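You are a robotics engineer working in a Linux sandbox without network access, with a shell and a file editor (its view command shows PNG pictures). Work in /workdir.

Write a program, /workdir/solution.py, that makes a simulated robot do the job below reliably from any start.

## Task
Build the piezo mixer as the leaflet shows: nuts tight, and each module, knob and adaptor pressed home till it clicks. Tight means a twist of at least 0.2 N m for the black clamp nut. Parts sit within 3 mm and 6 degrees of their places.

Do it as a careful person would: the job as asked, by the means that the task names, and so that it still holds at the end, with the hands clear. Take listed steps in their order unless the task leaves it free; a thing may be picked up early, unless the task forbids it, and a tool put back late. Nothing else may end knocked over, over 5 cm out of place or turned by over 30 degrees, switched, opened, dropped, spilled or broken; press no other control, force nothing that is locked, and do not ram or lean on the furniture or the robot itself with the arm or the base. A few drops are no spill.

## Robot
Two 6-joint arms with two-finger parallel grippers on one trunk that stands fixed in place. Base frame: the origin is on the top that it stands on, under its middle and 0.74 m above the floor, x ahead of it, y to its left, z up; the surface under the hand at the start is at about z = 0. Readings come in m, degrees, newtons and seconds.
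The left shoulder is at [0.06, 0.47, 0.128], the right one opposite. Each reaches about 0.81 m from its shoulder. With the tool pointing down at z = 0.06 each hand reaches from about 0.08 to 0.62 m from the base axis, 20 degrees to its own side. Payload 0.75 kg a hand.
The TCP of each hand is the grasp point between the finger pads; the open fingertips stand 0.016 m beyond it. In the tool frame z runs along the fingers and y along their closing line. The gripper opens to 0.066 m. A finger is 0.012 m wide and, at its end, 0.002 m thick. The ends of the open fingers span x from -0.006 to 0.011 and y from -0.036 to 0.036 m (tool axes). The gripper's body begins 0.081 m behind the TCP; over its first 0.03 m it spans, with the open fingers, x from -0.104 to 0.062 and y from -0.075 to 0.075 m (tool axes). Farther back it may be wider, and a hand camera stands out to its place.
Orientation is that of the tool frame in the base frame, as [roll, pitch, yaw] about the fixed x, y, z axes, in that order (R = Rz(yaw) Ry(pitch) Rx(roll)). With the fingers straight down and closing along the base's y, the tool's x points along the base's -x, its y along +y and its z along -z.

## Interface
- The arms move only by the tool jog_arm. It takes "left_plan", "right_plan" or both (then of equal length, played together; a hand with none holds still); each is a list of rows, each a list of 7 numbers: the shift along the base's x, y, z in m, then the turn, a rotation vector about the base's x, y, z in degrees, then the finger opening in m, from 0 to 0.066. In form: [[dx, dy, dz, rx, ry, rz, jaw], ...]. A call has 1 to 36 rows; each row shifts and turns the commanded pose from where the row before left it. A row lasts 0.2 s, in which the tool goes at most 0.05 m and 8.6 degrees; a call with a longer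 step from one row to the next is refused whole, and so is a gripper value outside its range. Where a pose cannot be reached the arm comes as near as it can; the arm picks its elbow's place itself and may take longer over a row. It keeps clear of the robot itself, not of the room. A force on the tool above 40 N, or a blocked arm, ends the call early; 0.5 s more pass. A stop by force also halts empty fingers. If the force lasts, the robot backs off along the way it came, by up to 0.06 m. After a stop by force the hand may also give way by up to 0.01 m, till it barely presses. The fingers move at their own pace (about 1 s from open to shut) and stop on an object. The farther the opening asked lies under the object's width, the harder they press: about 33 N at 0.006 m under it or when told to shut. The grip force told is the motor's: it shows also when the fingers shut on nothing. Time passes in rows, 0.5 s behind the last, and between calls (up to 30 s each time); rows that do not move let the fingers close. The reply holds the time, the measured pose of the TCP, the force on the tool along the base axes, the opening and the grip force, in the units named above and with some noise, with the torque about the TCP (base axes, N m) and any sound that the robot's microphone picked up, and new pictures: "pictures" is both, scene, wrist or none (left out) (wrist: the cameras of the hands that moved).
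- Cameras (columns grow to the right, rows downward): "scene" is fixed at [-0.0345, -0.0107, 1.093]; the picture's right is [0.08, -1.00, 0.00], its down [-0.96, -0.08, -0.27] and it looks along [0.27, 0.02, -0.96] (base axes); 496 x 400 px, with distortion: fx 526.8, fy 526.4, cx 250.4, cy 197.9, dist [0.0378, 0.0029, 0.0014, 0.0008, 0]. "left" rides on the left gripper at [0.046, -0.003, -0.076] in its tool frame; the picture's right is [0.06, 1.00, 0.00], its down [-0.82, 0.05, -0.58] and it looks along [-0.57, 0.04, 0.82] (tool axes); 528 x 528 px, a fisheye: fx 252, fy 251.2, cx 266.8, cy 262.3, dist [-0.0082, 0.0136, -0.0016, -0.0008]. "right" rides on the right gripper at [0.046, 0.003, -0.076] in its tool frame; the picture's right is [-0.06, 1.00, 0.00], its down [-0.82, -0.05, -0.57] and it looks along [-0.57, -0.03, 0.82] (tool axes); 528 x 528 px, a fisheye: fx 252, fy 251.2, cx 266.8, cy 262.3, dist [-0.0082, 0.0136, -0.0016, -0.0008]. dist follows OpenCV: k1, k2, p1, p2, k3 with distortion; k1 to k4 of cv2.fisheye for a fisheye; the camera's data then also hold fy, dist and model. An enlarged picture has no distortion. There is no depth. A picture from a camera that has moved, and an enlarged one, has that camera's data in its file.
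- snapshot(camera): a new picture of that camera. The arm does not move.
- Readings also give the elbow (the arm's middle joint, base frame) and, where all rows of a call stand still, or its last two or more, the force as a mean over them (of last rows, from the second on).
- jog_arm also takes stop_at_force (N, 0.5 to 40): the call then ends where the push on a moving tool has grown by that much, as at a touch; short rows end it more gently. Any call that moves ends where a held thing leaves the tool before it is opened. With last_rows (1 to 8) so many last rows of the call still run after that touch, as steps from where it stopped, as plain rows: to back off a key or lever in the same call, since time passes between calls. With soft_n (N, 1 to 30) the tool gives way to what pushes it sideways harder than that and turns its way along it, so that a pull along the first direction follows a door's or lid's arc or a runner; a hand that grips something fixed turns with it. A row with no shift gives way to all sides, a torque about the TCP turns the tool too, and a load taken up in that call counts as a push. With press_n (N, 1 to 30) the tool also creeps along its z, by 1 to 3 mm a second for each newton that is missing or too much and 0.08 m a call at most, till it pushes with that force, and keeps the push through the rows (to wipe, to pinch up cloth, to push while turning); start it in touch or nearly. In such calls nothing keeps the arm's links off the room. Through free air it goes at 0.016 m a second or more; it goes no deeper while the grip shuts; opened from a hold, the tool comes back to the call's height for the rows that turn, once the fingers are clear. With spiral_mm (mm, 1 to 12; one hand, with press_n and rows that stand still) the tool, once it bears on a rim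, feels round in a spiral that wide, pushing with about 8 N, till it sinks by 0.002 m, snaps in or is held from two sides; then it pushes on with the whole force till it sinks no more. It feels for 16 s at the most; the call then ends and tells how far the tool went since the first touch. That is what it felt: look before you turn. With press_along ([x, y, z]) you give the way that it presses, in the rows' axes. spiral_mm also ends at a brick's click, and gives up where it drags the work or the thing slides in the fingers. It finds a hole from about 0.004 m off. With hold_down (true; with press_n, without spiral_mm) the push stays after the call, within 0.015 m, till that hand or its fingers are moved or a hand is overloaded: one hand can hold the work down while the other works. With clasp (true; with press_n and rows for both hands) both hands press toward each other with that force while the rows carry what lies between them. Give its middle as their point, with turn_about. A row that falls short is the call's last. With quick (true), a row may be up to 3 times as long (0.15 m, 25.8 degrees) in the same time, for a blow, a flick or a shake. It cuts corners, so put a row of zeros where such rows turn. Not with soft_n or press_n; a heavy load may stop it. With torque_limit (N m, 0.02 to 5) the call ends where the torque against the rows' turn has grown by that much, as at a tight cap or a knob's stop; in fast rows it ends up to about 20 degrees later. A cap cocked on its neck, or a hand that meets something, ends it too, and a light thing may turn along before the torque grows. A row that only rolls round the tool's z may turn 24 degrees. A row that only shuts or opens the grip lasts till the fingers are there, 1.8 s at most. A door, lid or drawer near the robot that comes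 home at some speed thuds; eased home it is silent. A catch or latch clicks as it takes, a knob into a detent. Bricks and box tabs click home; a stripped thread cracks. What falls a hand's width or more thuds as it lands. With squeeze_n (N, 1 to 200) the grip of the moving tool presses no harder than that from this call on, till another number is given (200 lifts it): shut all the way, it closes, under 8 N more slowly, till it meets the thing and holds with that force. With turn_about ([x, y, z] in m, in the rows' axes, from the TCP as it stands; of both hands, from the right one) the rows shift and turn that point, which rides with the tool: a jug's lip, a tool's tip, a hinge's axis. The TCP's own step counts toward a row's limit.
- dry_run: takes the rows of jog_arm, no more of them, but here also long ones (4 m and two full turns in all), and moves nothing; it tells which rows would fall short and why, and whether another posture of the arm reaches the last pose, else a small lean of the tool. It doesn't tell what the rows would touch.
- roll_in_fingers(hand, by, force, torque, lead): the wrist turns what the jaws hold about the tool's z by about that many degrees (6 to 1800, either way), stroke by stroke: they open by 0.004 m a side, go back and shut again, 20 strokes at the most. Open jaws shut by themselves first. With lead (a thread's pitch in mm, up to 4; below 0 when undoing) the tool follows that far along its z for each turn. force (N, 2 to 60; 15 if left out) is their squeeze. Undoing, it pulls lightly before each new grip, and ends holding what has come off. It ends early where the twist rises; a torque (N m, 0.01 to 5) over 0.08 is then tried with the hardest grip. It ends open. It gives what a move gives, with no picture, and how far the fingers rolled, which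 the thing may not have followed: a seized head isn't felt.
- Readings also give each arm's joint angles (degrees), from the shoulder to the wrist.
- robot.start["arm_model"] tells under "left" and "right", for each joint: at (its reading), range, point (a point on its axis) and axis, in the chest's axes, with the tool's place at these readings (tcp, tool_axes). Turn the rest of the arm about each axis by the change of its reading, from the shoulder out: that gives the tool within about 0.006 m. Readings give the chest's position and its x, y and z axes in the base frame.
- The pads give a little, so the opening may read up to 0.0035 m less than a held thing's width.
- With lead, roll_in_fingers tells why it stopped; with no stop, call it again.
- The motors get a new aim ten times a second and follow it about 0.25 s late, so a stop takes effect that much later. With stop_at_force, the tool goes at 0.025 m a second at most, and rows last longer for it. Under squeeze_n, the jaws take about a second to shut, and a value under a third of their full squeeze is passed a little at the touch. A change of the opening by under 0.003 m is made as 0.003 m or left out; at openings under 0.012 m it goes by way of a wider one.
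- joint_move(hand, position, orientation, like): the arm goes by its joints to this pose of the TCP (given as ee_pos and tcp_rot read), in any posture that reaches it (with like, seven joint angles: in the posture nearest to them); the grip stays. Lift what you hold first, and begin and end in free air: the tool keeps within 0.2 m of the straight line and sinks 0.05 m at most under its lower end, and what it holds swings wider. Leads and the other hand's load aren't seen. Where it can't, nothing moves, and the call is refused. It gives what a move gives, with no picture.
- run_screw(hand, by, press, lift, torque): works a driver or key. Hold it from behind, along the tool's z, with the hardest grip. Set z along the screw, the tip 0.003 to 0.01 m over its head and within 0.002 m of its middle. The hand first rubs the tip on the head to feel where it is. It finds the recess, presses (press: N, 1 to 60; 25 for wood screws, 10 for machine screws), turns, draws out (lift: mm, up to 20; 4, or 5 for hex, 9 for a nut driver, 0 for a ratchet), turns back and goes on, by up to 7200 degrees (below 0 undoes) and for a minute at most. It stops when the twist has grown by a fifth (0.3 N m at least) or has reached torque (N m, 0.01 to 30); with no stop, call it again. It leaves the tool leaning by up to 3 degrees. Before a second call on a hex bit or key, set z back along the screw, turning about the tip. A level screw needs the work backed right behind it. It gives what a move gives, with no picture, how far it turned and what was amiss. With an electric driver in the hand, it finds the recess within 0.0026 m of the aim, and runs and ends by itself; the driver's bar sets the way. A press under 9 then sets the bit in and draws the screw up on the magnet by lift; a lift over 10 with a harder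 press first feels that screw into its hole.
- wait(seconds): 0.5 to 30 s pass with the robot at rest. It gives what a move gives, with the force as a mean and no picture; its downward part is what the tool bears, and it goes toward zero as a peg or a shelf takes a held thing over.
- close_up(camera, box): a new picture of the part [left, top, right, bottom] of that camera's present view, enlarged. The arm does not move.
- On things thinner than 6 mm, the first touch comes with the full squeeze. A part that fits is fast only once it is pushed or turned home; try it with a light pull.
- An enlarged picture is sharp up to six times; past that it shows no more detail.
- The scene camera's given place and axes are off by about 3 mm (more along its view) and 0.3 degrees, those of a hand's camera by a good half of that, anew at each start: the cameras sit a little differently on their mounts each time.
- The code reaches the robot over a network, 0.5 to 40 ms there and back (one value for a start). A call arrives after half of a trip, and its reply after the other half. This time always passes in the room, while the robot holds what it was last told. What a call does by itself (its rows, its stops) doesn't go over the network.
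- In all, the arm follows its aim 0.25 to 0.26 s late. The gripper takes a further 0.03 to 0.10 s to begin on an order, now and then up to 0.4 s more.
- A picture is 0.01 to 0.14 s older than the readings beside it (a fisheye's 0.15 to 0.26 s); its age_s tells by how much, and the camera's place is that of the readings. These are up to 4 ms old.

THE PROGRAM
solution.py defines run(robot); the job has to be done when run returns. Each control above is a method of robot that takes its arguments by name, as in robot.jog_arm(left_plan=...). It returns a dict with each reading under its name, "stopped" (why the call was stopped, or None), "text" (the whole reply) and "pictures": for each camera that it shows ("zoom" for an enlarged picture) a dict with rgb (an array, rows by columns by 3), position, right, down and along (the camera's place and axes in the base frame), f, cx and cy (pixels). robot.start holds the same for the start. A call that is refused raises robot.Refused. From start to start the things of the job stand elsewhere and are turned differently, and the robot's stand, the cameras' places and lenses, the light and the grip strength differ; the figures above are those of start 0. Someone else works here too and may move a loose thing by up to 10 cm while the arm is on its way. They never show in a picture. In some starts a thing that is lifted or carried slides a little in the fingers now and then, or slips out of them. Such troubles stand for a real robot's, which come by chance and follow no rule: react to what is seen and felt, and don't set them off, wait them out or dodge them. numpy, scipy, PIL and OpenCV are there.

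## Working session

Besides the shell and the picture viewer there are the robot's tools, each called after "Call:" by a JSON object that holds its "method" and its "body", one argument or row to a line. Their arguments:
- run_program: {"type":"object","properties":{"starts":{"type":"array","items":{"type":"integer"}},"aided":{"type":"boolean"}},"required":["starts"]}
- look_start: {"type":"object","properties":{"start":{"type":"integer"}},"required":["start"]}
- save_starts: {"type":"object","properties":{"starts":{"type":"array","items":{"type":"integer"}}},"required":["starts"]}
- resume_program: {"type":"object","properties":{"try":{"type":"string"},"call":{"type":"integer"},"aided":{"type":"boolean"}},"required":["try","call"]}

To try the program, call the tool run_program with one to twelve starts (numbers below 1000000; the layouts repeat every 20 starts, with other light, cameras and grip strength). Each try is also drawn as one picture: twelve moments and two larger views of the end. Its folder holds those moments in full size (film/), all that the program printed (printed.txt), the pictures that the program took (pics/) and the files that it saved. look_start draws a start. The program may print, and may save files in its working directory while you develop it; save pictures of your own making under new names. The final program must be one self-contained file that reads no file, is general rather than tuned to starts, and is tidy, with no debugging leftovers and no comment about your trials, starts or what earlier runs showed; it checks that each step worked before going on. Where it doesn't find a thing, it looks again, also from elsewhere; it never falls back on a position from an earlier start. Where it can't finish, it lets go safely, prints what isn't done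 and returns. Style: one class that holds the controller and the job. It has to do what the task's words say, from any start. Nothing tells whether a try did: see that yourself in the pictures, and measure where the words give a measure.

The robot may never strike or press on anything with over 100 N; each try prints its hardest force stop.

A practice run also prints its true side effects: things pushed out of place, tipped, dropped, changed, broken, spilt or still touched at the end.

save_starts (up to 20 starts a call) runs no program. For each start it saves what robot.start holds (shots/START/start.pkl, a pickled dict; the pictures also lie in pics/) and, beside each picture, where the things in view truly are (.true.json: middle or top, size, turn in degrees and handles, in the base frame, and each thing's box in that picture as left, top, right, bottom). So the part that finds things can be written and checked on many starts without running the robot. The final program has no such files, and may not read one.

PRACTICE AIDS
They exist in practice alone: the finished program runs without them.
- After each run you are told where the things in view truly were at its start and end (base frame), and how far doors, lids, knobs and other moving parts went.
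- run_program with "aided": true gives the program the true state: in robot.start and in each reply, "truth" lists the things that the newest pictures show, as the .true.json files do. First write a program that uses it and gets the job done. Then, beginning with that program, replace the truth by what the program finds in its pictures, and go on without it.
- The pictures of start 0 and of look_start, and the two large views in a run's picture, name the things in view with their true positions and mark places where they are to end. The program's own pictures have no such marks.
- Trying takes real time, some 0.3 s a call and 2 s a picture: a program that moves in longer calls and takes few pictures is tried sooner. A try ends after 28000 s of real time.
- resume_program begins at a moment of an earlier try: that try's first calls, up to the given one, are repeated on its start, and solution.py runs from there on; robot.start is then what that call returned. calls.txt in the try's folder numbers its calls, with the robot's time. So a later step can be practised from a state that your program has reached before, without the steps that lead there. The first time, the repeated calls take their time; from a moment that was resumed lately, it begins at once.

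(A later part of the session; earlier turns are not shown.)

```bash
cd /workdir && wc -l src/*.py && cat src/parts.py && cat src/job.py
```

```text
  137 src/arm.py
  320 src/ctl.py
  422 src/geo.py
  358 src/job.py
  174 src/parts.py
  293 src/see.py
 1704 total
from arm import *
#--
# ---------------------------------------------------------------- the kit
# x points away from the robot. The console's, the rack's and the bar's origins lie on their tops,
# a module's under its plate, a knob's and a nut's at the bottom, an adaptor's at the foot of its body.

COLOURS = ("red", "yellow", "green", "blue", "white")
SLOTS = (72, 36, 0, -36, -72)
JACKS = [(-54, y) for y in SLOTS[:4]]
STUDS = [(56, 106), (56, -106)]
RACK_HOLES = (66, 22, -22, -66)


def console_shape(step):
    return shape(
        step, boxes=[(-75, 75, -122, 122, -35, 0)],
        rods=[(*jack, 7.5, 0, 2) for jack in JACKS]
        + [(*stud, *rod) for stud in STUDS for rod in ((7, 0, 3.3), (3, 3.3, 31))],
        frames=[frame for y in SLOTS for frame in ((-12.6, 52.6, y - 12.6, y + 12.6, 0),
                                                   (-34, -27, y - 13, y + 13, 0.3))],
        rings=[(*jack, 4.7, 2) for jack in JACKS] + [(*stud, 2, 32.5) for stud in STUDS])


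def module_shape(step):
    return shape(step, boxes=[(-32, 32, -12, 12, -24.4, 0), (-42, 43, -17, 17, 0, 2.5), (-1.8, 21.8, -6, 6, 2.5, 18)],
                 rods=[(-25, 0, 5, 2.5, 4.3), (-25, 0, 3, 4.3, 13.9)], frames=[(-30, 30, -10, 10, -26.4)],
                 rings=[(-25, 0, 2, 14.9)])


def knob_shape(step):
    return shape(step, rods=[(0, 0, 9.5, 0, 16.6), (0, 0, 8.3, 17.8, 17.85)], rings=[(0, 0, 9.5, 10.4), (0, 0, 3.1, 0)])


def nut_shape(step):
    return shape(step, rods=[(0, 0, 12.65, 3.5, 14), (0, 0, 7, 0, 3.5)], rings=[(0, 0, 3.5, 14)])


def bar_shape(step):
    return shape(step, boxes=[(-7, 7, -118, 118, -12, 0)], rings=[(0, y, 4, 0) for _, y in STUDS])


def adaptor_shape(step):
    return shape(step, rods=[(0, 0, 3.17, -25, 0), (0, 0, 6.9, 0, 25.7), (0, 0, 4.1, 25.7, 34)], rings=[(0, 0, 1.7, 34)])


def rack_shape(step):
    return shape(step, boxes=[(-12, 12, -82, 82, -28, 0)])


def finger_shape(gap):
    """Both fingers in the tool's frame, as stairs of boxes."""
    boxes = []
    for low, high in ((8, 16), (-2, 8), (-14, -2), (-30, -14), (-48, -30), (-75, -48)):
        back = 16 - (low + high) / 2
        wide, thick = 5.5 + 0.3 * back, min(2 + 0.33 * back, 21)
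        boxes += [(2 - wide, 2 + wide, *sorted((side * gap / 2, side * (gap / 2 + thick))), low, high)
                  for side in (-1, 1)]
    return shape(12, boxes=boxes)


@functools.lru_cache
def hand_balls(gap):
    """The hand's surface as balls in the tool's frame; they swell with the distance from the fingertips."""
    corners = lambda x0, x1, y0, y1, z: [(x, y, z) for x in (x0, x1) for y in (y0, y1)]
    slices = []
    for back in (0, 3, 6, 9, 13, 17, 22, 28, 35, 43, 52, 62, 74, 88):
        wide, thick = 5.3 + 0.3 * back, min(2 + 0.33 * back, 21)
        slices += [(2.5 - wide, 2.5 + wide, side * gap / 2, side * (gap / 2 + thick), 16 - back) for side in (-1, 1)]
    for *sides, z0, z1 in ((-32, 32, -75, 75, -110, -75), (32, 62, -22, 22, -115, -70),
                           (-106, -32, -25, 25, -140, -92), (-45, 45, -45, 45, -240, -110)):
        slices += [(*sides, z) for z in np.linspace(z0, z1, 2 + (z1 - z0) // 25)]
    points = np.vstack([np.vstack([corners(*s), frame_points(*s, 3.5 + (16 - s[4]) / 9)[:, :3]]) for s in slices])
    return np.column_stack([points, np.clip(0.07 * (6 - points[:, 2]), 0, 10)])


MAT_TOP, CONSOLE_TOP = 9.0, 44.5
CONSOLE, RACK = console_shape(2), rack_shape(3)
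MAT = shape(10, boxes=[(-160, 160, -340, 340, -MAT_TOP, 0)])
LEAFLET = shape(8, boxes=[(0, 3, -210, 210, 0, 297)])
WALLS = shape(200, boxes=[(370, 600, -900, 900, 0, 900), (305, 600, -900, 900, 330, 440),  # from the mat; with the sill
                          (-900, 600, -900, -640, 0, 900)])
POLE = shape(50, rods=[(0, 0, 50, 0, 90), (0, 0, 25, 90, 800)])
ARM_BASE = shape(50, rods=[(0, 0, 100, 0, 20), (0, 0, 70, 20, 130)])


HUES = unit(np.array([(1, -0.05), (0.1, -1), (-0.9, -0.43), (-0.62, 0.78)]))  # as log(R / G) and log(B / G)
PALEST = np.array([0.2, 0.2, 0.2, 0.33])                                      # below these a part is white


def tint_of(colours):
    """How strongly some pixels show red, yellow, green and blue; glare may have bleached most of them."""
    if len(colours) < 30:
        return np.zeros(4)
    chroma = np.log((colours[:, [0, 2]] + 8) / (colours[:, [1]] + 8))
    return np.percentile(chroma @ HUES.T - np.abs(chroma @ (HUES[:, ::-1] * (1, -1)).T), 75, axis=0)


def colour_of(tint):
    return COLOURS[np.argmax(np.r_[tint - PALEST, 0])]


def knob_way_up(view, frame):
    """A knob's pose, turned over if the end that faces the camera calls for it: only the bottom has a hole."""
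    local = inverse(view.pose) @ frame
    facing = -unit(carry(local, (0, 0, 9))) @ local[:3, 2]
    light = [np.median(sample(view.soft, project(view, carry(local, ring_points(0, 0, r, 17.85 * (facing > 0), 1)[:, :3])))
                       .sum(axis=1)) for r in (1.5, 5.5)]
    if abs(facing) > 0.35 and (light[0] < 0.85 * light[1]) == (facing > 0):
        return frame @ pose(17.85 * Z, 180 * X)
    return frame


def resting(solid, turn):
    """The pose of a shape that lies on the origin, turned by a rotation vector."""
    frame = pose(turn=turn)
    return shifted(frame, -carry(frame, solid.middle) * (1, 1, 0) - carry(frame, solid.edges[:, :3])[:, 2].min() * Z)


def grips(at, yaws, leans, depth, width):
    """Poses of the TCP in a part's frame, with the fingertips a depth beyond a point and the width they meet."""
    return [(hand_pose(at, yaw, sign * lean) @ pose((-2.5, 0, depth - 16)), width)
            for yaw in yaws for lean in leans for sign in ((1, -1) if lean else (1,))]


def kind_of(name, make, step, symmetry, tilts, rests, holds, seats, entry, painted=()):
    """All that is known of one kind of part.

    symmetry: turning it by this angle about its z changes nothing. tilts: how it may be found lying.
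    rests: how it may be set down. entry: its height over the seat when it first meets the console.
    painted: the pieces of its shape that show its colour.
    """
    solid = make(step)

    def lying(tilts, step):
        yaws = lambda tilt: range(0, 360 if tilt % 180 else max(symmetry, step), step)
        return [pose(turn=yaw * Z) @ resting(solid, tilt * X) for tilt in tilts for yaw in yaws(tilt)]

    widths, holds = [width for _, width in holds], np.array([hold for hold, _ in holds])
    rests, spins = np.array(lying(rests, 30)), np.array([pose(turn=spin * Z) for spin in range(0, 360, symmetry)])
    return SimpleNamespace(
        name=name, shape=solid, rough=make(3 * step), round=symmetry < 20, painted=painted,
        spins=spins,
        lies=lying(tilts, 20 if solid.radius < 30 else 10 if solid.radius < 80 else 4), rests=rests,
        holds=holds, widths=widths,
        seats={label: pose(at) for label, at in seats.items()}, entry=entry)


MODULE = kind_of(
    "module", module_shape, 1.5, 360, (0, 78, -78), (0, 78, -78),
    grips((10, 0, 11.5), (0, 180), (0, 10, 20), 6.5, 12)
    + grips((10, 0, 11.5), (90, -90), (0, 15, 33, 39, 45, 58, 72), 5.5, 23.6)
    + [(pose((10, 0, -4.2), side * 90 * X) @ hold, width)
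       for side in (1, -1) for hold, width in grips((0, 0, 0), (0, 180), (0, 15, 30), 4, 44.4)],
    {colour: (20, y, 0) for colour, y in zip(COLOURS, SLOTS)}, 26.4, painted=(1, 2))
BAR = kind_of(
    "locking bar", bar_shape, 2, 180, (0,), (0,),
    [hold for y in (0, 18, -18) for hold in grips((0, y, -4), (90,), (0, 10, 20, 30), 4, 14)],
    {"only": (56, 0, 15)}, 29.5)
NUT = kind_of(
    "clamp nut", nut_shape, 0.8, 15, (0, 30), (0,),
    grips((-2, 0, 10), (0,), (0, 15, 30, 45), 4.5, 25.6),
    {side: (*stud, 15) for side, stud in zip(("left", "right"), STUDS)}, 17.5)
KNOB = kind_of(
    "knob", knob_shape, 0.7, 15, (0, 90, 180), (0, 90),
    grips((0, 0, 10), (0,), (0, 10, 20, 40, 45, 50, 70, 90, 135, 160), 4.5, 19),
    {colour: (-5, y, 5) for colour, y in zip(COLOURS, SLOTS)}, 9.9, painted=(0, 1))
ADAPTOR = kind_of(
    "adaptor", adaptor_shape, 0.8, 15, (90,), (90,),
    grips((0, 0, 17), (0,), (0, 10, 20, 40, 45, 50, 90), 4, 13.8),
    {f"IN {n + 1}": (*jack, 2) for n, jack in enumerate(JACKS)}, 26)
PUSH = 33     # the most with which a part is pressed home, N
TWIST = 0.3   # what a tight nut must withstand by the wrist's reading, N m
STROKE = 320  # how far the wrist turns a nut with one grip
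STEPS = (MODULE, BAR, NUT, KNOB, ADAPTOR)
from see import *
#--
class Job(Seeing):

    # ------------------------------------------------------------ planning

    def seat_for(self, part):
        """The name of the empty seat that a part belongs in, if there is one."""
        seats = self.unfilled[part.kind.name]
        if part.kind.painted:
            return colour_of(part.tint) if colour_of(part.tint) in seats else None
        return min(seats, key=lambda name: np.linalg.norm((self.console @ seats[name] - part.pose)[:2, 3]), default=None)

    def needed(self, kind):
        return [part for part in self.parts if part.kind is kind and self.seat_for(part)]

    def lacking(self, kind):
        """Whether no part is known for one of the empty seats."""
        found = self.needed(kind)
        return len({self.seat_for(part) for part in found} if kind.painted else found) < len(self.unfilled[kind.name])

    def entered(self, part):
        """Whether a part already sits in or on its seat."""
        if not self.seat_for(part):
            return False
        miss = offset(self.console @ part.kind.seats[self.seat_for(part)], part.pose)
        return (np.hypot(*miss[:2]) < 3.5 and -4 < miss[2] < part.kind.entry - 2
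                and angle_between(part.pose[:3, 2], Z) < 12)

    def spots(self):
        """Level places at which a part may be set down."""
        on_mat = [(x, y * side, 0) for side in (1, -1) for x, y in (
            (-112, 125), (-112, 170), (-112, 225), (-50, 180), (-50, 250), (15, 190), (15, 260), (80, 200), (80, 270))]
        on_table = [(-215, y, -MAT_TOP) for y in (0, 50, -50, 110, -110, 180, -180)]
        return carry(self.mat, on_mat + on_table)

    def opening(self, arm, tool, width, things):
        """The room that the fingers have on their way to and from a grip, and the opening that leaves them most."""
        best = -np.inf, OPEN
        nears = tool, shifted(tool, 25 * Z), *(tool @ pose(-back * Z) for back in (12, 28, APPROACH))
        for spare in SPARES:
            if best[0] < spare / 2:
                best = max(best, (min(spare / 2, *(self.room(arm, near, things, width + spare) for near in nears)), width + spare))
        return best

    def plan(self, part):
        """The first move on the cheapest way of a part to its seat, by way of other resting places if need be.

        Costs are kept for each rest, spin of the part, arm and grip. They begin as a matter of reach;
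        room is checked only for those that the cheapest way would use, until one way has passed.
        """
        kind, arms, things = part.kind, list(self.arms.values()), self.things(part)
        if kind.round:
            part.pose = part.pose @ pose(turn=(heading(part.pose[2, :2]) - 90) * Z)
        holder = next((arm for arm in arms if arm.held is part), None)
        holds, widths = kind.holds, kind.widths
        if holder:
            holder.hold = inverse(part.pose) @ holder.pose
            holds, widths = np.array([holder.hold, *holds]), [part.width, *widths]
        seat = self.seat_for(part)
        rests = np.array([part.pose, self.console @ kind.seats[seat] if seat else part.pose,
                          *(shifted(rest, spot) for spot in self.spots() for rest in kind.rests)])
        tools = rests[:, None, None] @ kind.spins[:, None] @ holds
        cost = np.stack([strain(arm, tools) for arm in arms], axis=2)
        cost[1] += ((tilt_of(tools[1]) / (1 if kind is NUT else 8)) ** 2)[:, None]
        cost[2:] += np.where(rests[2:, 2, 2] > 0.9, 0, 5)[:, None, None, None]
        for arm, tool in self.failures:
            alike = np.abs(tools - tool)
            cost[:, :, int(arm is arms[1])] += 15 * ((alike[..., :3, 3] < 15).all(axis=-1)
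                                                     & (alike[..., :3, :3] < 0.4).all(axis=(-1, -2)))
        cramp = np.zeros(cost.shape)
        for grip, width in enumerate(widths):
            balls, rows = hand_balls(round(width + SPARES[0])), (kind.rests[:, None] @ kind.spins @ holds[grip])[..., 2, :]
            over_ground = (rows[..., :3] @ balls[:, :3].T + rows[..., 3:] - balls[:, 3]).min(axis=2)
            cramp[2:, :, :, grip] = np.tile(cramp_of(over_ground), (len(self.spots()), 1))[..., None]
        cost += cramp
        checked = np.zeros(cost.shape, bool)
        if holder:
            cost[0] = np.inf
            cost[0, 0, int(holder is arms[1]), 0], checked[0] = 0, True
            cost[1, :, :, 0] += 0 if seat and part.misses < 2 else np.inf
        for _ in range(600):
            way = cheapest_way(cost.min(axis=1).reshape(len(rests), -1), 12)
            if not way:
                return None
            total, ends = way
            ends = [(rest, cost[rest, :, hold // len(holds), hold % len(holds)].argmin(), *divmod(hold, len(holds)))
                    for rest, hold in ends]
            end = next((end for end in ends if not checked[end]), None)
            if end is None:
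                (_, spin, side, grip), (rest, last_spin, _, _) = ends[:2]
                return SimpleNamespace(cost=total, arm=arms[side], hold=kind.spins[spin] @ holds[grip], width=widths[grip],
                                       goal=rests[rest] @ kind.spins[last_spin], seat=seat if rest == 1 else None)
            rest, spin, side, grip = end
            checked[end] = True
            outline = carry(rests[rest], kind.rough.edges[:, :3])
            if rest > 1 and clearance(np.column_stack([outline, np.zeros(len(outline))]),
                                      [thing for thing in things if thing[0] is not MAT]) < 14:
                cost[rest] = np.inf
                continue
            room, _ = self.opening(arms[side], tools[rest, spin, grip], widths[grip], things)
            cost[end] += max(cramp_of(room) - cramp[end] - 0.2, 0)
        return None

    # ------------------------------------------------------------ handling

    def choose(self, kind):
        """The part of a kind that is easiest to fit next, and its first move."""
        if self.lacking(kind) and (self.last_seen is not None or not self.needed(kind)):
            self.hunt(kind)
        if not self.needed(kind):
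            raise Setback(f"no {kind.name} is to be found")
        moves = [(move, part) for part in self.needed(kind) for move in [self.plan(part)] if move]
        if not moves:
            for part in self.needed(kind):
                self.lose(part)
            raise Setback(f"no hand can get at a {kind.name}")
        return min(moves, key=lambda item: item[0].cost - 100 * self.entered(item[1]))

    def take(self, kind):
        """Grip a part; it is lifted unless it already sits at its seat."""
        move, part = self.choose(kind)
        arm = move.arm
        self.log('move', None, move, part)
        self.attempt = arm, part.pose @ move.hold
        self.set_jaw(arm, self.opening(arm, part.pose @ move.hold, move.width, self.things(part))[1])
        self.travel(arm, part.pose @ move.hold @ pose(-APPROACH * Z))
        views = self.details(arm, kind, part.pose)
        fit = self.fit_near(views, part)
        self.log('near', views[-1], fit, part)
        if not self.sure(fit):
            self.lose(part)
            raise Setback(f"the {kind.name} is not where it had been")
        part.pose = fit.pose
        self.note_colour(part, views[-1], part.pose)
        tool = part.pose @ move.hold
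        self.settle(arm, tool @ pose(-18 * Z), 0.8, 4)
        self.glide(arm, tool, 3)
        self.log('at', None, offset(tool, arm.pose), arm)
        if offset(arm.pose, tool)[2] > 3 and arm.force[2] > 8:
            self.lose(part)
            raise Setback(f"the fingers met something on their way to the {kind.name}")
        if offset(arm.pose, tool)[2] > 1.2:
            self.glide(arm, tool @ pose(offset(arm.pose, tool)[2] * Z), 3)
        self.relax(arm)
        self.set_jaw(arm, 0)
        self.log('shut', None, offset(tool, arm.pose), arm)
        if not -4 < arm.gap - move.width < 2 or offset(arm.pose, tool)[2] > 4:
            raise Setback(f"the fingers did not close well on the {kind.name}")
        grasped = inverse(arm.pose) @ part.pose
        off_centre = carry(grasped, carry(move.hold, (2.5, 0, 11)))[1]
        arm.held, arm.hold = part, inverse(shifted(grasped, -off_centre * Y))
        part.width, part.misses = move.width, 0
        if not self.entered(part) or part.pushes % 3 == 2 and kind is not NUT:
            part.fast = False
            self.glide(arm, shifted(arm.pose, LIFT * Z), 5)
            self.check_hold(arm)
        return arm

    def release(self, arm):
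        """Open the fingers and draw them back."""
        part, arm.held = arm.held, None
        self.set_jaw(arm, self.opening(arm, arm.pose, part.width, self.things(part))[1])
        self.glide(arm, arm.pose @ pose(-APPROACH * Z), 6)

    def set_down(self, arm, depth):
        """Lower the held part until something bears it, and let go."""
        self.lower(arm, depth)
        self.bear(arm, np.zeros(3))
        self.log('down', None, arm.held.pose[:3, 3], arm)
        self.release(arm)

    def deliver(self, arm):
        """Take the held part to its seat, or to a place from where it can be gripped better."""
        part, kind = arm.held, arm.held.kind
        if self.entered(part):
            return self.send_home(arm, self.seat_for(part))
        move = self.plan(part)
        if not move:
            raise Setback(f"there is no place for the {kind.name}")
        self.log('move', None, move, part)
        self.attempt = arm, move.goal @ arm.hold
        self.travel(arm, shifted(move.goal, LIFT * Z) @ arm.hold)
        slide = self.check_hold(arm)
        if slide is None and move.seat:
            part.misses += 1
            raise Setback(f"the {kind.name} is not to be seen in the fingers")
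        if slide and slide > 3:
            return None
        if not move.seat:
            self.settle(arm, shifted(move.goal, 12 * Z) @ arm.hold, 2, 2)
            return self.set_down(arm, 27)
        if self.seat_for(part) == move.seat or not kind.painted:
            self.check_console(arm, kind.seats[move.seat])
            self.enter(arm, move)
            self.send_home(arm, move.seat)

    def enter(self, arm, move):
        """Lower the held part into the mouth of its seat."""
        part, kind = arm.held, arm.held.kind
        seat = kind.seats[move.seat]
        spin = min(kind.spins, key=lambda spin: np.abs(offset(self.console @ seat @ spin, move.goal)[3:]).sum())
        over = lambda height: self.console @ seat @ pose(height * Z) @ spin @ arm.hold
        height = lambda: offset(self.console @ seat, part.pose)[2]
        self.settle(arm, over(kind.entry + 10), 1, 2)
        self.check_hold(arm)
        self.check_console(arm, seat)
        self.settle(arm, over(kind.entry + 3.5), 0.35, 8)
        self.log('over', None, offset(over(kind.entry + 3.5), arm.pose), arm)
        self.clicked = False
        self.glide(arm, over(kind.entry - 5.5), 1.5)
        self.log('in', None, offset(over(kind.entry - 5.5), arm.pose), arm)
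        if height() > kind.entry - 2.5:
            self.send(arm, [arm.aim] * 8, press_n=9, press_along=[0, 0, -1], spiral_mm=3)
            self.log('spiral', None, offset(over(0), arm.pose), arm)
        part.fast = self.clicked
        if height() > kind.entry - 2.5 and not part.fast:
            part.misses += 1
            self.glide(arm, over(LIFT), 5)
            raise Setback(f"the {kind.name} did not go in")
        if height() > 12:
            self.glide(arm, shifted(intended(arm), (11 - height()) * Z), 2)
            self.log('deep', None, offset(over(11), arm.pose), arm)

    def regrip(self, arm, part):
        """Let go of a nut on its stud, turn the wrist back and grip it anew."""
        def grip(rise):
            stud = pose(part.pose[:3, 3], self.console[:3, :3])
            return stud @ hand_pose((0, 0, 23 + rise), heading(-arm.pose[:3, 0] @ stud[:3, :3]))

        self.set_jaw(arm, part.width + 12)
        self.glide(arm, grip(8), 4)
        self.roll(arm, -STROKE / 2 - arm.meant[5])
        views = self.details(arm, NUT, part.pose, 1.4)
        fit = self.fit_near(views, part)
        self.log('nut', views[-1], fit, part)
        if not self.sure(fit):
            self.lose(part)
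            raise Setback("the clamp nut is not to be seen on its stud")
        part.pose = fit.pose
        self.settle(arm, grip(0), 0.7, 3)
        self.relax(arm)
        self.set_jaw(arm, 0)
        self.log('shut', None, shortfall(arm.pose, grip(0)), arm)
        if abs(arm.gap - part.width) > 4:
            raise Setback("the fingers did not close on the clamp nut")

    def withstands(self, arm, part):
        """Turn a nut on by small steps; tells whether it has stood up to the full twist in two of them."""
        firm = 0
        for _ in range(7):
            if firm < 2 and arm.gap > part.width - 3:
                self.roll(arm, 9)
                firm += arm.twist > TWIST - 0.01 * min(self.setbacks, 5)
                self.log('twist', None, arm.twist, arm)
        return firm >= 2

    def tighten(self, arm):
        """Run the held nut down its stud, stroke by stroke; tells whether it came tight."""
        self.lower(arm, 12)
        self.bear(arm, np.zeros(3))
        part, arm.held = arm.held, None
        stopped = False
        for _ in range(16):
            self.regrip(arm, part)
            tight = stopped and self.withstands(arm, part)
            if tight:
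                break
            stopped = self.roll(arm, STROKE / 2 - arm.meant[5], 12, torque_limit=0.15)
            self.log('stroke', None, stopped, round(arm.meant[5]), arm.twist, arm)
        arm.held, arm.hold = part, inverse(part.pose) @ arm.pose
        return tight

    def send_home(self, arm, name):
        """Press, lay or screw the held part home, let go of it and see whether it sits right."""
        part, kind = arm.held, arm.held.kind
        seat = kind.seats[name]
        part.pushes += 1
        if kind is NUT:
            part.fast = self.tighten(arm)
        elif kind is BAR:
            self.lower(arm, 20)
            self.bear(arm, np.zeros(3))
            part.fast = offset(self.console @ seat, part.pose)[2] < 3
        else:
            self.clicked = part.fast
            try:
                self.push(arm, PUSH)
            finally:
                part.fast = self.clicked
        self.log('home', None, offset(self.console @ seat, part.pose), arm, part.fast)
        self.release(arm)
        self.check_console(arm, seat)
        views = self.details(arm, kind, part.pose)
        fit = self.fit_in_socket(views, kind, self.console @ seat, part)
        miss = offset(self.console @ seat, fit.pose)
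        self.log('seated', views[-1], fit, part, miss, part.tint)
        if self.sure(fit):
            part.pose = fit.pose
            home = miss[2] < 2.5 if part.fast else miss[2] < 1 and part.pushes > 1 and kind is not NUT
        else:
            home = part.fast
        if not home:
            raise Setback(f"the {kind.name} is not quite home")
        self.built = joined(self.built, moved(kind.rough, seat[:3, 3]))
        self.parts = [other for other in self.parts if other is not part]
        del self.unfilled[kind.name][name]
        self.setbacks, self.failures = 0, []

    def recover(self):
        """Get a hand that has met trouble back into free air."""
        for arm in self.arms.values():
            if arm.parked or arm.held and self.entered(arm.held):
                continue
            if not arm.held:
                self.set_jaw(arm, max(arm.jaw, arm.gap + SPARES[1]))
            if self.room(arm, arm.pose, self.things(arm.held)) < 15 or np.linalg.norm(arm.force) > 15:
                self.glide(arm, shifted(arm.pose, LIFT * Z) if arm.held else arm.pose @ pose(-APPROACH * Z), 6)

    def step(self, kind):
        """Fit all parts of one kind."""
        troubled = False
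        for _ in range(8 * len(kind.seats) + 20):
            if not self.unfilled[kind.name] or self.setbacks > 12:
                break
            try:
                if troubled:
                    self.recover()
                troubled, self.attempt = False, None
                self.deliver(next((arm for arm in self.arms.values() if arm.held), None) or self.take(kind))
            except Setback as setback:
                print(f"Trying again: {setback}.")
                troubled = True
                self.setbacks += 1
                self.failures += [self.attempt] if self.attempt else []
        if self.unfilled[kind.name]:
            raise Setback(f"a {kind.name} would not go on")

    def withdraw(self, arm):
        """Put down what a hand still holds and take it out of the way."""
        try:
            if arm.held:
                self.set_down(arm, 0 if self.entered(arm.held) else arm.held.pose[2, 3] + 10)
            self.park(arm)
        except Setback as setback:
            print(f"The {arm.side} hand stays where it is: {setback}.")

    def run(self):
        try:
            self.survey()
            for kind in STEPS:
                self.step(kind)
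        except Setback as setback:
            print(f"Giving up: {setback}.")
        for arm in sorted(self.arms.values(), key=lambda arm: arm.parked):
            self.withdraw(arm)
        undone = [f"{kind} ({', '.join(seats)})" for kind, seats in self.unfilled.items() if seats]
        print("Not done: " + "; ".join(undone) if undone else "The mixer is built.")
```

```bash
cd /workdir && cat src/ctl.py && cat t_run.py && cat harness.py
```

```text
from parts import *
#--
class Setback(Exception):
    """A step did not work out; the job goes on from what is then seen."""


class Control:
    def __init__(self, robot):
        self.robot = robot
        self.arms = {side: arm_of(robot.start, side) for side in ("left", "right")}
        self.console = self.mat = self.leaflet = self.rack = None
        self.built = CONSOLE   # the console with all that has been fitted to it
        self.parts = []        # the loose parts that have been found
        self.unfilled = {kind.name: dict(kind.seats) for kind in STEPS}
        self.clicked = False
        self.setbacks = 0      # since a part last went home
        self.attempt = None    # the arm and the pose at which it is about to work
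        self.failures = []     # the attempts that went wrong
        self.last_seen = None  # where a part went missing
        self.examined = []

    # ------------------------------------------------------------ what stands where

    def things(self, but=None):
        """Shape and pose of all that is known to stand on the table."""
        fixtures = [(self.built, self.console), (RACK, self.rack), (MAT, self.mat), (WALLS, self.mat),
                    (LEAFLET, self.leaflet), (POLE, pose()),
                    *((ARM_BASE, pose(arm.shoulder * (1, 1, 0))) for arm in self.arms.values())]
        return [(solid, frame) for solid, frame in fixtures if frame is not None] + self.loose(but)

    def loose(self, but=None):
        return [(part.kind.shape, part.pose) for part in self.parts if part is not but]

    def lose(self, part):
        """Forget a part that is no longer where it was known to be."""
        self.parts = [other for other in self.parts if other is not part]
        self.last_seen = part.pose[:3, 3]

    def room(self, arm, tool, things, jaw=None):
        """How much room the hand, its load and the forearm have at a pose."""
        hand = hand_balls(round(jaw or (arm.gap if arm.held else arm.jaw)))
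        _, elbow, wrist, _ = links(arm, joints(arm, tool))
        balls = [np.column_stack([carry(tool, hand[:, :3]), hand[:, 3]]),
                 np.column_stack([np.linspace(wrist[:3, 3], elbow[:3, 3], 8), [50] * 7 + [105]])]
        if arm.held and not jaw:
            points = carry(tool @ inverse(arm.hold), arm.held.kind.rough.edges[:, :3])
            balls.append(np.column_stack([points, np.zeros(len(points))]))
        balls = np.vstack(balls)
        return clearance(balls, things, min(30, (balls[:, 2] - balls[:, 3]).min()))

    # ------------------------------------------------------------ moving

    def call(self, control, **arguments):
        try:
            reply = getattr(self.robot, control)(**arguments)
        except self.robot.Refused as refusal:
            raise Setback(f"the robot refused a call: {refusal}") from None
        for side, arm in self.arms.items():
            if side + "_ee_pos" in reply:
                arm.read = read_pose(reply, side)
                arm.pose = true_pose(arm, arm.read, arm.error)
                arm.gap = 1000 * reply[side + "_finger_gap"]
                arm.force = np.array(reply[side + "_force"])
                arm.twist = reply[side + "_torque"][2]
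                if arm.held:
                    arm.held.pose = arm.pose @ inverse(arm.hold)
        self.clicked |= "snap" in reply["text"] or "click" in reply["text"]
        return reply

    def send(self, arm, aims, swing=8.3, **options):
        """Run the commanded pose through a list of poses; tells whether a stop that was asked for has ended it."""
        aims = [arm.aim] + [aim for start, end in zip([arm.aim, *aims], aims) for aim in between(start, end, 48, swing)]
        for first in range(0, len(aims) - 1, 36):
            batch = aims[first:first + 37]
            rows = [[*((end - start)[:3, 3] / 1000).tolist(), *turn_of(end @ inverse(start)).tolist(), arm.jaw / 1000]
                    for start, end in zip(batch, batch[1:])]
            reply = self.call("jog_arm", **{arm.side + "_plan": rows}, **options)
            arm.aim = batch[-1]
            trouble = reply["stopped"] or "out of reach" in reply["text"] and "out of reach"
            if trouble or "is now the measured one" in reply["text"]:
                rebase(arm)
            if arm.held and (arm.gap < arm.held.width - 5 or "left the tool" in str(trouble)):
                part, arm.held, self.attempt = arm.held, None, None
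                self.lose(part)
                raise Setback(f"the {part.kind.name} slipped out of the {arm.side} hand")
            if trouble and ("spiral_mm" in options or "torque_limit" in options and "torque" in trouble):
                return True
            if trouble:
                raise Setback(f"the {arm.side} hand stopped: {trouble}")
        return False

    def follow(self, arm, path):
        """Lead the joints along a path. Where one turns back, its friction is taken up first."""
        aims = []
        for q in np.clip(path, arm.low - 5, arm.high + 5) - arm.error[:6]:
            before, arm.way = arm.way, np.clip(arm.way + (q - arm.meant) / FINEST, -1, 1)
            if np.abs(arm.way - before)[1:3].max() > 1:
                aims.append(command(arm))
            arm.meant = q
            aims.append(command(arm))
        self.send(arm, aims + aims[-1:])

    def learn(self, arm, gain):
        arm.bias = arm.bias + gain * shortfall(arm.read, links(arm, arm.meant)[3])

    def glide(self, arm, goal, pace=12.0):
        """Move straight to a pose."""
        self.follow(arm, [joints(arm, step) for step in between(intended(arm), goal, pace, 5)])

    def settle(self, arm, goal, within, tries=6):
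        """Come down on a pose, each time with the same run-up, until the hand rests close enough to it."""
        q = joints(arm, goal)
        for attempt in range(tries):
            if attempt:
                self.learn(arm, max(1 / attempt, 0.5))
            self.follow(arm, [joints(arm, step) for step in between(intended(arm), links(arm, q + RUN_UP)[3], 10, 5)]
                        + [q + RUN_UP * share for share in (1, 0.8, 0.6, 0.4, 0.2, 0)])
            miss = shortfall(arm.pose, goal)
            self.log('settle', None, attempt, miss)
            if np.hypot(*miss[:2]) < within * (1 + 0.1 * attempt) and abs(miss[2]) < 1.2 and np.abs(miss[3:]).max() < 0.7:
                return

    def relax(self, arm):
        """Stop leaning on the joints' friction, which gives way as soon as the fingers or the wrist shake the arm."""
        arm.way = 0.4 * arm.way
        self.send(arm, [command(arm)])

    def roll(self, arm, by, pace=20.0, **options):
        """Turn the last joint alone; tells whether the twist has stopped it."""
        aims = []
        for _ in range(3):
            arm.meant = arm.meant + by / 3 * np.eye(6)[5]
            aims.append(command(arm))
        return self.send(arm, aims, pace, **options)

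    def lower(self, arm, depth, pace=3.0):
        """Sink by up to some depth, a step at a time; tells whether something has stopped the hand."""
        start, force = intended(arm), arm.force[2]
        head_start = (arm.pose - start)[2, 3]
        for step in between(start, shifted(start, -depth * Z), pace, 5):
            self.glide(arm, step, 1.6)
            lag = (arm.pose - step)[2, 3] - head_start
            self.log('lower', None, round(lag, 1), arm)
            if lag > 4.5 or arm.force[2] - force > 5:
                return True
        return False

    def bear(self, arm, effort):
        """Exert a force from the height that the hand is at; the softness of the joints meters it."""
        here = shifted(intended(arm), (arm.pose - intended(arm))[2, 3] * Z)
        arm.meant, arm.way = joints(arm, here) - arm.error[:6], np.array([0, 1, 1, 0, -1, 0])
        aim = command(arm, leverage(arm, joints(arm, here), here[:3, 3] - 15 * Z) @ effort / STIFFNESS)
        self.send(arm, [*between(arm.aim, aim, 4, 0.7), aim])

    def push(self, arm, most):
        """Push straight down, harder and harder, until it clicks or the force is at its most; then ease off."""
        effort = -4 * Z
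        while effort[2] > -most - 15 and arm.force[2] < most and not self.clicked:
            effort += np.r_[0.4 * arm.force[:2], -min(4, most + 1 - arm.force[2])]
            self.bear(arm, effort)
            self.log('push', None, effort, arm)
        if self.clicked:
            self.bear(arm, effort)
            self.log('push', None, effort, arm)
        self.bear(arm, effort + np.r_[0.4 * arm.force[:2], max(arm.force[2] - 3, 0)])
        self.log('eased', None, effort, arm)

    def route(self, arm, goal):
        """A joint path to a pose that keeps clear of everything, rising and drawing in as far as it has to."""
        if slack(arm, goal) < -2:
            raise Setback(f"the {arm.side} hand cannot reach that far")
        things = self.things(arm.held)
        ends = [arm.pose, goal]
        tight = [min(self.room(arm, end, things) - 3, 20) for end in ends]
        best = -18, None
        for rise, draw in ((0, 0), (40, 0), (40, 25), (90, 0), (90, 50), (10, 60), (60, 120), (140, 100), (10, 150),
                           (100, 220), (200, 200)):
            bends = [shifted(end, rise * Z - unit((end[:3, 3] - arm.shoulder) * (1, 1, 0))
                             * np.clip(np.hypot(*(end[:2, 3] - arm.shoulder[:2])) - 260, 0, draw)) for end in ends]
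            if best[0] >= 0 or rise and min(slack(arm, bend) for bend in bends) < -3:
                continue
            stops = [joints(arm, stop) for stop in (ends[0], *bends, ends[1])]
            path = np.vstack([np.linspace(a, b, 1 + int(np.ceil(np.abs(b - a) @ STRIDE)))[1:]
                              for a, b in zip(stops, stops[1:])])
            spare = 0
            for tool in (links(arm, q)[3] for q in path):
                if spare > best[0]:
                    room = self.room(arm, tool, things)
                    wanted = min(20, *(least + 0.15 * np.linalg.norm((tool - end)[:3, 3]) for least, end in zip(tight, ends)))
                    spare = min(spare, room - wanted if room > min(*tight, 4) else -np.inf)
            if spare > best[0]:
                best = spare, path
        if best[1] is None:
            raise Setback(f"the {arm.side} hand has no free way")
        return best[1]

    def travel(self, arm, goal):
        """Take a hand through free air to a pose, after parking the other one."""
        for other in self.arms.values():
            if other is not arm and not other.parked:
                self.park(other)
        arm.parked = False
        self.follow(arm, self.route(arm, goal))
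        self.log('travel', None, shortfall(arm.pose, goal))
        self.learn(arm, 0.6)

    def park(self, arm):
        self.follow(arm, self.route(arm, hand_pose(arm.shoulder + (220, -60 * arm.sign, 110), -15 * arm.sign)))
        arm.parked = True

    def set_jaw(self, arm, opening, **options):
        arm.jaw = float(np.clip(opening, 0, OPEN))
        self.send(arm, [arm.aim], **options)

    # ------------------------------------------------------------ pictures

    def picture(self, arm, points=None, margin=1.15):
        """A picture from a hand's camera: all of it, or enlarged around some points."""
        if points is None:
            view = view_of(self.call("snapshot", camera=arm.side)["pictures"][arm.side])
        else:
            size = arm.lens.size
            pixels = project(arm.lens, carry(inverse(arm.pose @ arm.mount), points))
            low, high = np.clip([pixels.min(axis=0), pixels.max(axis=0)], 0, size)
            half = size / 2 * np.clip((margin * (high - low) / size).max(), 1 / 6, 0.6)
            middle = np.clip((low + high) / 2, half, size - half)
            box = np.round(np.r_[middle - half, middle + half]).astype(int).tolist()
            view = view_of(self.call("close_up", camera=arm.side, box=box)["pictures"]["zoom"])
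        view.given = view.pose
        view.pose = true_camera(arm, arm.read, view.given, arm.error)
        view.others = [(finger_shape(arm.gap), arm.pose)]
        return view

    def view_from_above(self, arm, target, away, yaw=0.0, lean=0.0, ahead=0.0):
        """Bring a hand's camera over a point, tipping the hand as far as reach and room require.

        ahead is the angle by which the point lies off the fingers' direction, toward the picture's middle.
        """
        across = np.cross(unit((target - arm.shoulder) * (1, 1, 0)), Z)
        for tip, nearer in sorted(itertools.product((0, 6, 12, 18, 24, 32, -10, -20), (1, 0.85)),
                                  key=lambda way: abs(way[0]) - 100 * way[1]):
            tool = pose(turn=tip * across) @ hand_pose((0, 0, 0), yaw, lean)
            sight = (tool @ pose(turn=-ahead * Y))[:3, 2]
            tool = shifted(tool, target - away * nearer * sight - (tool @ arm.mount)[:3, 3])
            if slack(arm, tool) > 4 and self.room(arm, tool, self.things(arm.held)) > 20:
                self.travel(arm, tool)
                return True
        return False

    def search(self, view, solid, guesses, reach, spread, others=(), keep=6):
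        """Slide a shape over a picture from each guess, by up to reach mm, and fit it at the best places."""
        back = inverse(view.pose)
        others = [*view.others, *others]
        pixels = reach * view.focal[0] / np.linalg.norm((back @ guesses[0])[:3, 3])
        shrink = max(1, round(pixels / 16))
        found = [(score, view.pose @ frame, guess) for guess in guesses for score, frame in slide_edges(
            view, solid, back @ guess, [(s, back @ f) for s, f in others], pixels, shrink)]
        found.sort(key=lambda item: -item[0])
        reaches = np.geomspace(2 + 3 * shrink, 2, 7)
        return best_of(*(fit_edges([(view, others)], solid, level(view, frame, guess), spread, reaches, guess)
                         for _, frame, guess in found[:keep]))

    def solve_arms(self):
        """The joint offsets and the console's pose that explain best where the cameras saw the console."""
        arms = list(self.arms.values())
        sigma = np.r_[np.tile([1, 1, 1, 3, 2, 3, 1.7, 1.7, 1.7, 0.2, 0.2, 0.2], 2), 50, 50, 0.3, 0.05, 0.05, 10]
        guess = pose((*self.console[:2, 3], CONSOLE_TOP), heading(self.console[:3, 0]) * Z)

        def residuals(x):
            console = guess @ pose(x[24:27], x[27:])
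            misses = [offset(true_camera(arm, read, read, x[12 * i:12 * i + 12]), console @ tool)
                      / np.repeat([0.4, 0.13], 3) for i, arm in enumerate(arms) for read, tool in arm.fixes]
            return np.concatenate([x / sigma, *(miss / (1 + miss @ miss / 40) ** 0.25 for miss in misses)])

        x = least_squares(residuals, np.r_[arms[0].error, arms[1].error, np.zeros(6)], x_scale=sigma, max_nfev=10).x
        self.console = guess @ pose(x[24:27], x[27:])
        for i, arm in enumerate(arms):
            arm.error = x[12 * i:12 * i + 12]
            arm.pose = true_pose(arm, arm.read, arm.error)

    def sure(self, fit, least=0.55):
        """Whether a fit is good enough. After setbacks less is asked, as the light may hide some edges."""
        return fit.share > least - 0.03 * min(self.setbacks, 5)

    def find_console(self, arm):
        """Look for the console all over the middle of the table."""
        best, spread = NO_FIT, [60, 60, 1.5, 0.3, 0.3, 6] if arm.fixes else [60, 60, 15, 5, 5, 6]
        for x, y in ((320, 50), (260, 120), (380, 120)):
            self.view_from_above(arm, np.array([x, y * arm.sign, CONSOLE_TOP]), 290, -15 * arm.sign)
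            guesses = [pose((x + dx, dy, CONSOLE_TOP), yaw * Z)
                       for dx in (0, -70, 70) for dy in (0, -80, 80) for yaw in range(-30, 31, 5)]
            fit = self.search(self.picture(arm), self.built, guesses, 45, spread, self.loose(), 10)
            best = max(best, fit, key=lambda fit: fit.share)
            if best.share > 0.7:
                break
        if not self.sure(best, 0.5):
            raise Setback("the console is not to be seen")
        return best.pose

    def calibrate(self, arm):
        """Learn where a hand truly is by looking at the console from several sides."""
        self.console = self.find_console(arm)
        for yaw, lean, y, away in ((0, 10, 40, 240), (-110, -10, 40, 190), (-20, 28, 70, 180), (80, 10, 50, 180),
                                   (130, 22, 70, 180), (-30, -18, 0, 180), (-70, 15, 80, 170), (30, 0, 90, 170)):
            target = carry(self.console, (-10, y * arm.sign, 0))
            if len(arm.fixes) >= 6 or not self.view_from_above(arm, target, away, yaw * arm.sign, lean):
                continue
            view = self.picture(arm, target + [(x, y, 0) for x in (-65, 70) for y in (-80, 80)], 1.0)
            fit = self.search(view, self.built, [self.console @ pose(turn=turn * Z) for turn in (0, -2, 2)], 16,
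                              [20] * 3 + [8] * 3)
            self.log('cal', view, fit)
            if fit.share > 0.7:
                arm.fixes.append((arm.read, inverse(fit.pose) @ view.pose @ inverse(view.given) @ arm.read))
                self.solve_arms()
                self.mat = self.console @ pose((-10, 0, MAT_TOP - CONSOLE_TOP))
                self.leaflet = self.mat @ pose((172, 0, -MAT_TOP), 25 * Y)
        if len(arm.fixes) < 4:
            raise Setback(f"the {arm.side} camera did not see the console well enough")

    def log(self, *a): pass
import sys; sys.path.insert(0,'/workdir')
from harness import *
import job, parts, glob, os, time, traceback
from job import *
NAMES={n:v for n,v in vars(parts).items() if isinstance(v,SimpleNamespace)}
for n,k in list(NAMES.items()):
    if hasattr(k,'rough'): NAMES[n+'.shape']=k.shape; NAMES[n+'.rough']=k.rough
IDS={id(v):n for n,v in NAMES.items()}
class Pk(pickle.Pickler):
    def persistent_id(s,o): return IDS.get(id(o)) if isinstance(o,SimpleNamespace) else None
class Un(pickle.Unpickler):
    def persistent_load(s,n): return NAMES[n]
def nm(p): return f"{colour_of(p.tint) if p.kind.painted else ''} {p.kind.name}".strip()
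def ps(F): return f"{np.round(F[:3,3],1)} tilt {angle_between(F[:3,2],Z):.0f} yaw {heading(F[:3,0]):.0f}"
class D(Job):
    stop_after=None; keep=[]
    def ck(s):
        r=s.robot; s.robot=None
        for a in s.arms.values(): a.lens.soft=None; a.lens.rgb=None; a.lens.ridges={}
        with open(f"ck_{r.lastn}_{r.last['t']:.1f}.pkl",'wb') as f: Pk(f).dump((r.lastn,s.__dict__))
        s.robot=r; print(f'== checkpoint {r.lastn} t={r.last["t"]:.0f} cpu={time.process_time():.0f}')
    def step(s,kind):
        if s.unfilled[kind.name]: super().step(kind)
        if kind.name==s.stop_after: raise Stop()
    def take(s,kind):
        if s.robot.last: s.ck()
        return super().take(kind)
    def deliver(s,arm):
        if s.robot.last: s.ck()
        return super().deliver(arm)
    def survey(s):
        if s.console is None: s._survey()
        if s.stop_after=='survey': s.ck(); raise Stop()
    def _survey(s):
        if s.console is None:
            Job.survey(s)
            print('console',ps(s.console))
            for p in s.parts: print('  ',nm(p),ps(p.pose),round(p.score),p.tint)
    def log(s,tag,view,x,*r):
        n=s.robot.n; p=r[0] if r and hasattr(r[0],'kind') else None; t=f'[{n}] {tag}'
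        if view is not None:
            solid=p.kind.shape if p else {'cal':s.built,'leaflet':LEAFLET}.get(tag)
            if tag=='console': solid=r[0]
            if tag=='middle': solid=r[0]
            if tag=='look': solid=[k for k,f in r[0] if f is x][0].shape
            count[0]=n
            if tag in('leaflet','found'): s.k=getattr(s,'k',0)+1; tag0=tag; tag=f'{tag}{s.k:02d}'
            show(view,[(solid,x.pose,view.others)] if x.share else [],f'{tag} {n} {x.share:.2f}')
            if tag in KEEP:
                v=SimpleNamespace(**{**vars(view),'soft':None,'ridges':{}})
                with open(f'view_{n:04d}_{tag}.pkl','wb') as f: Pk(f).dump(dict(view=v,fit=x,part=p,console=s.console,built=s.built,parts=s.parts,mat=s.mat,extra=r[1:]))
            if tag=='cal': return
            if tag=='look': print(t,np.round(r[1]),' '.join(f'{k.name[:4]} {f.share:.2f}/{f.score:.0f}' for k,f in r[0]),ps(x.pose) if x.share else ''); return
            if tag=='console': print(t,f'{x.share:.2f}',offset(r[1],x.pose)); return
            print(t,nm(p) if p else '',f'{x.share:.2f}/{x.score:.0f}',ps(x.pose) if x.share else '','d',offset(p.pose,x.pose) if p and x.share and 'found' not in tag else '',*[f'{e.share:.2f}/{e.score:.0f}' if hasattr(e,'share') else e for e in r[1:]])
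        elif tag in QUIET: pass
        elif tag=='move': print(t,nm(p),x.arm.side,f'w{x.width} tilt {tilt_of(p.pose@x.hold):.0f}->{tilt_of(x.goal@x.hold):.0f} cost {x.cost:.0f}',x.seat or ps(x.goal))
        elif tag=='press': print(t,r[1],'F',r[0].force,'in console',np.round(carry(inverse(s.console),(r[0].pose@inverse(r[0].hold))[:3,3]),1),brief(x)[:300])
        else: print(t,x,*[f'F {e.force} gap {e.gap:.1f}' if hasattr(e,'gap') else e for e in r])
QUIET=('travel','settle','lower','push')
KEEP=('inspect','near','held','seated','look')
def run(robot,cls=D):
    t=robot.start['t']
    if t>0.5:
        st=os.getcwd().split('_')[-1]; f=min(sorted(glob.glob(f'/workdir/runs/*_{st}/ck_[0-9]*_*.pkl'))[::-1],key=lambda f:round(abs(float(f.split('_')[-1][:-4])-t)/2)); print(t); n,d=Un(open(f,'rb')).load(); print('loaded',f)
        c=cls.__new__(cls); c.__dict__.update(d); c.robot=Tap(robot,n)
    else: c=cls(Tap(robot))
    out=sys.stdout; sys.stdout=open('log.txt','w',buffering=1)
    try: c.run()
    except Stop: pass
    except Exception: traceback.print_exc(file=sys.stdout)
    sys.stdout=out
    L=open('log.txt').read().split('\n'); print('\n'.join([l[:150] for l in L if l.startswith(('Trying','Giving','Traceback','Not done'))][:12]))
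    print('end calls',c.robot.n,'t',round(c.robot.last['t']),'cpu',round(time.process_time()),'rss',__import__('resource').getrusage(0).ru_maxrss//1024,'left',{k:list(v) for k,v in c.unfilled.items() if v})
import sys; sys.path.insert(0,'/workdir/src')
import pickle, re, numpy as np, cv2
from geo import *
np.set_printoptions(precision=2,suppress=True,linewidth=200)
class Stop(Exception): pass
class Tap:
    calls=1500; secs=3700
    def __init__(s,robot,n=0): s._r=robot; s.n=n; s.start=robot.start; s.Refused=robot.Refused; s.loud=False; s.last=None; s.lastn=-1
    def __getattr__(s,name):
        f=getattr(s._r,name)
        def g(**k):
            if s.n>s.calls or s.last and s.last['t']>s.secs: print('Giving up: CAP'); raise Stop()
            r=f(**k); s.n+=1; s.last=r if 't' in r else s.last; s.lastn=s.n if 't' in r else s.lastn
            if s.loud and name!='close_up' or r.get('stopped') or 'heard' in r['text'] or 'out of reach' in r['text']: print(f'[{s.n}]',name,{a:b for a,b in k.items() if 'plan' not in a},brief(r))
            return r
        return g
def brief(r):
    return ' | '.join(l for l in r['text'].split('\n') if not re.match(r'(left|right)(_| joints allow)|chest|t:|pictures|truth',l))[:700]
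def save(c,name):
    r=c.robot; c.robot=None; pickle.dump((r.n,c),open(f'ck_{name}.pkl','wb')); c.robot=r; print('checkpoint',name,r.n)
def load(robot,path,cls):
    n,c=pickle.load(open('/workdir/runs/'+path,'rb')); c.__class__=cls; c.robot=Tap(robot,n); return c
def truth(robot,name):
    t=robot.start['truth']; t=t if isinstance(t,list) else t['things']
    return [x for x in t if name in x['name']]
count=[0]
def show(view,items,tag=''):
    im=view.rgb.copy(); back=inverse(view.pose)
    for k,(solid,frame,others) in enumerate(items):
        e=visible_edges(view,solid,back@frame,[(s,back@f) for s,f in others])
        if len(e):
            for p in project(view,carry(back@frame,e[:,:3])): cv2.circle(im,tuple(int(round(x*16)) for x in p),14,[(255,0,255),(255,128,0),(0,255,255)][k%3],-1,cv2.LINE_AA,4)
    cv2.putText(im,tag,(30,20),0,0.6,(255,0,255),2)
    cv2.imwrite(f'v{count[0]:04d}_{tag.split()[0] if tag else ""}.jpg',im[...,::-1]); count[0]+=1
```

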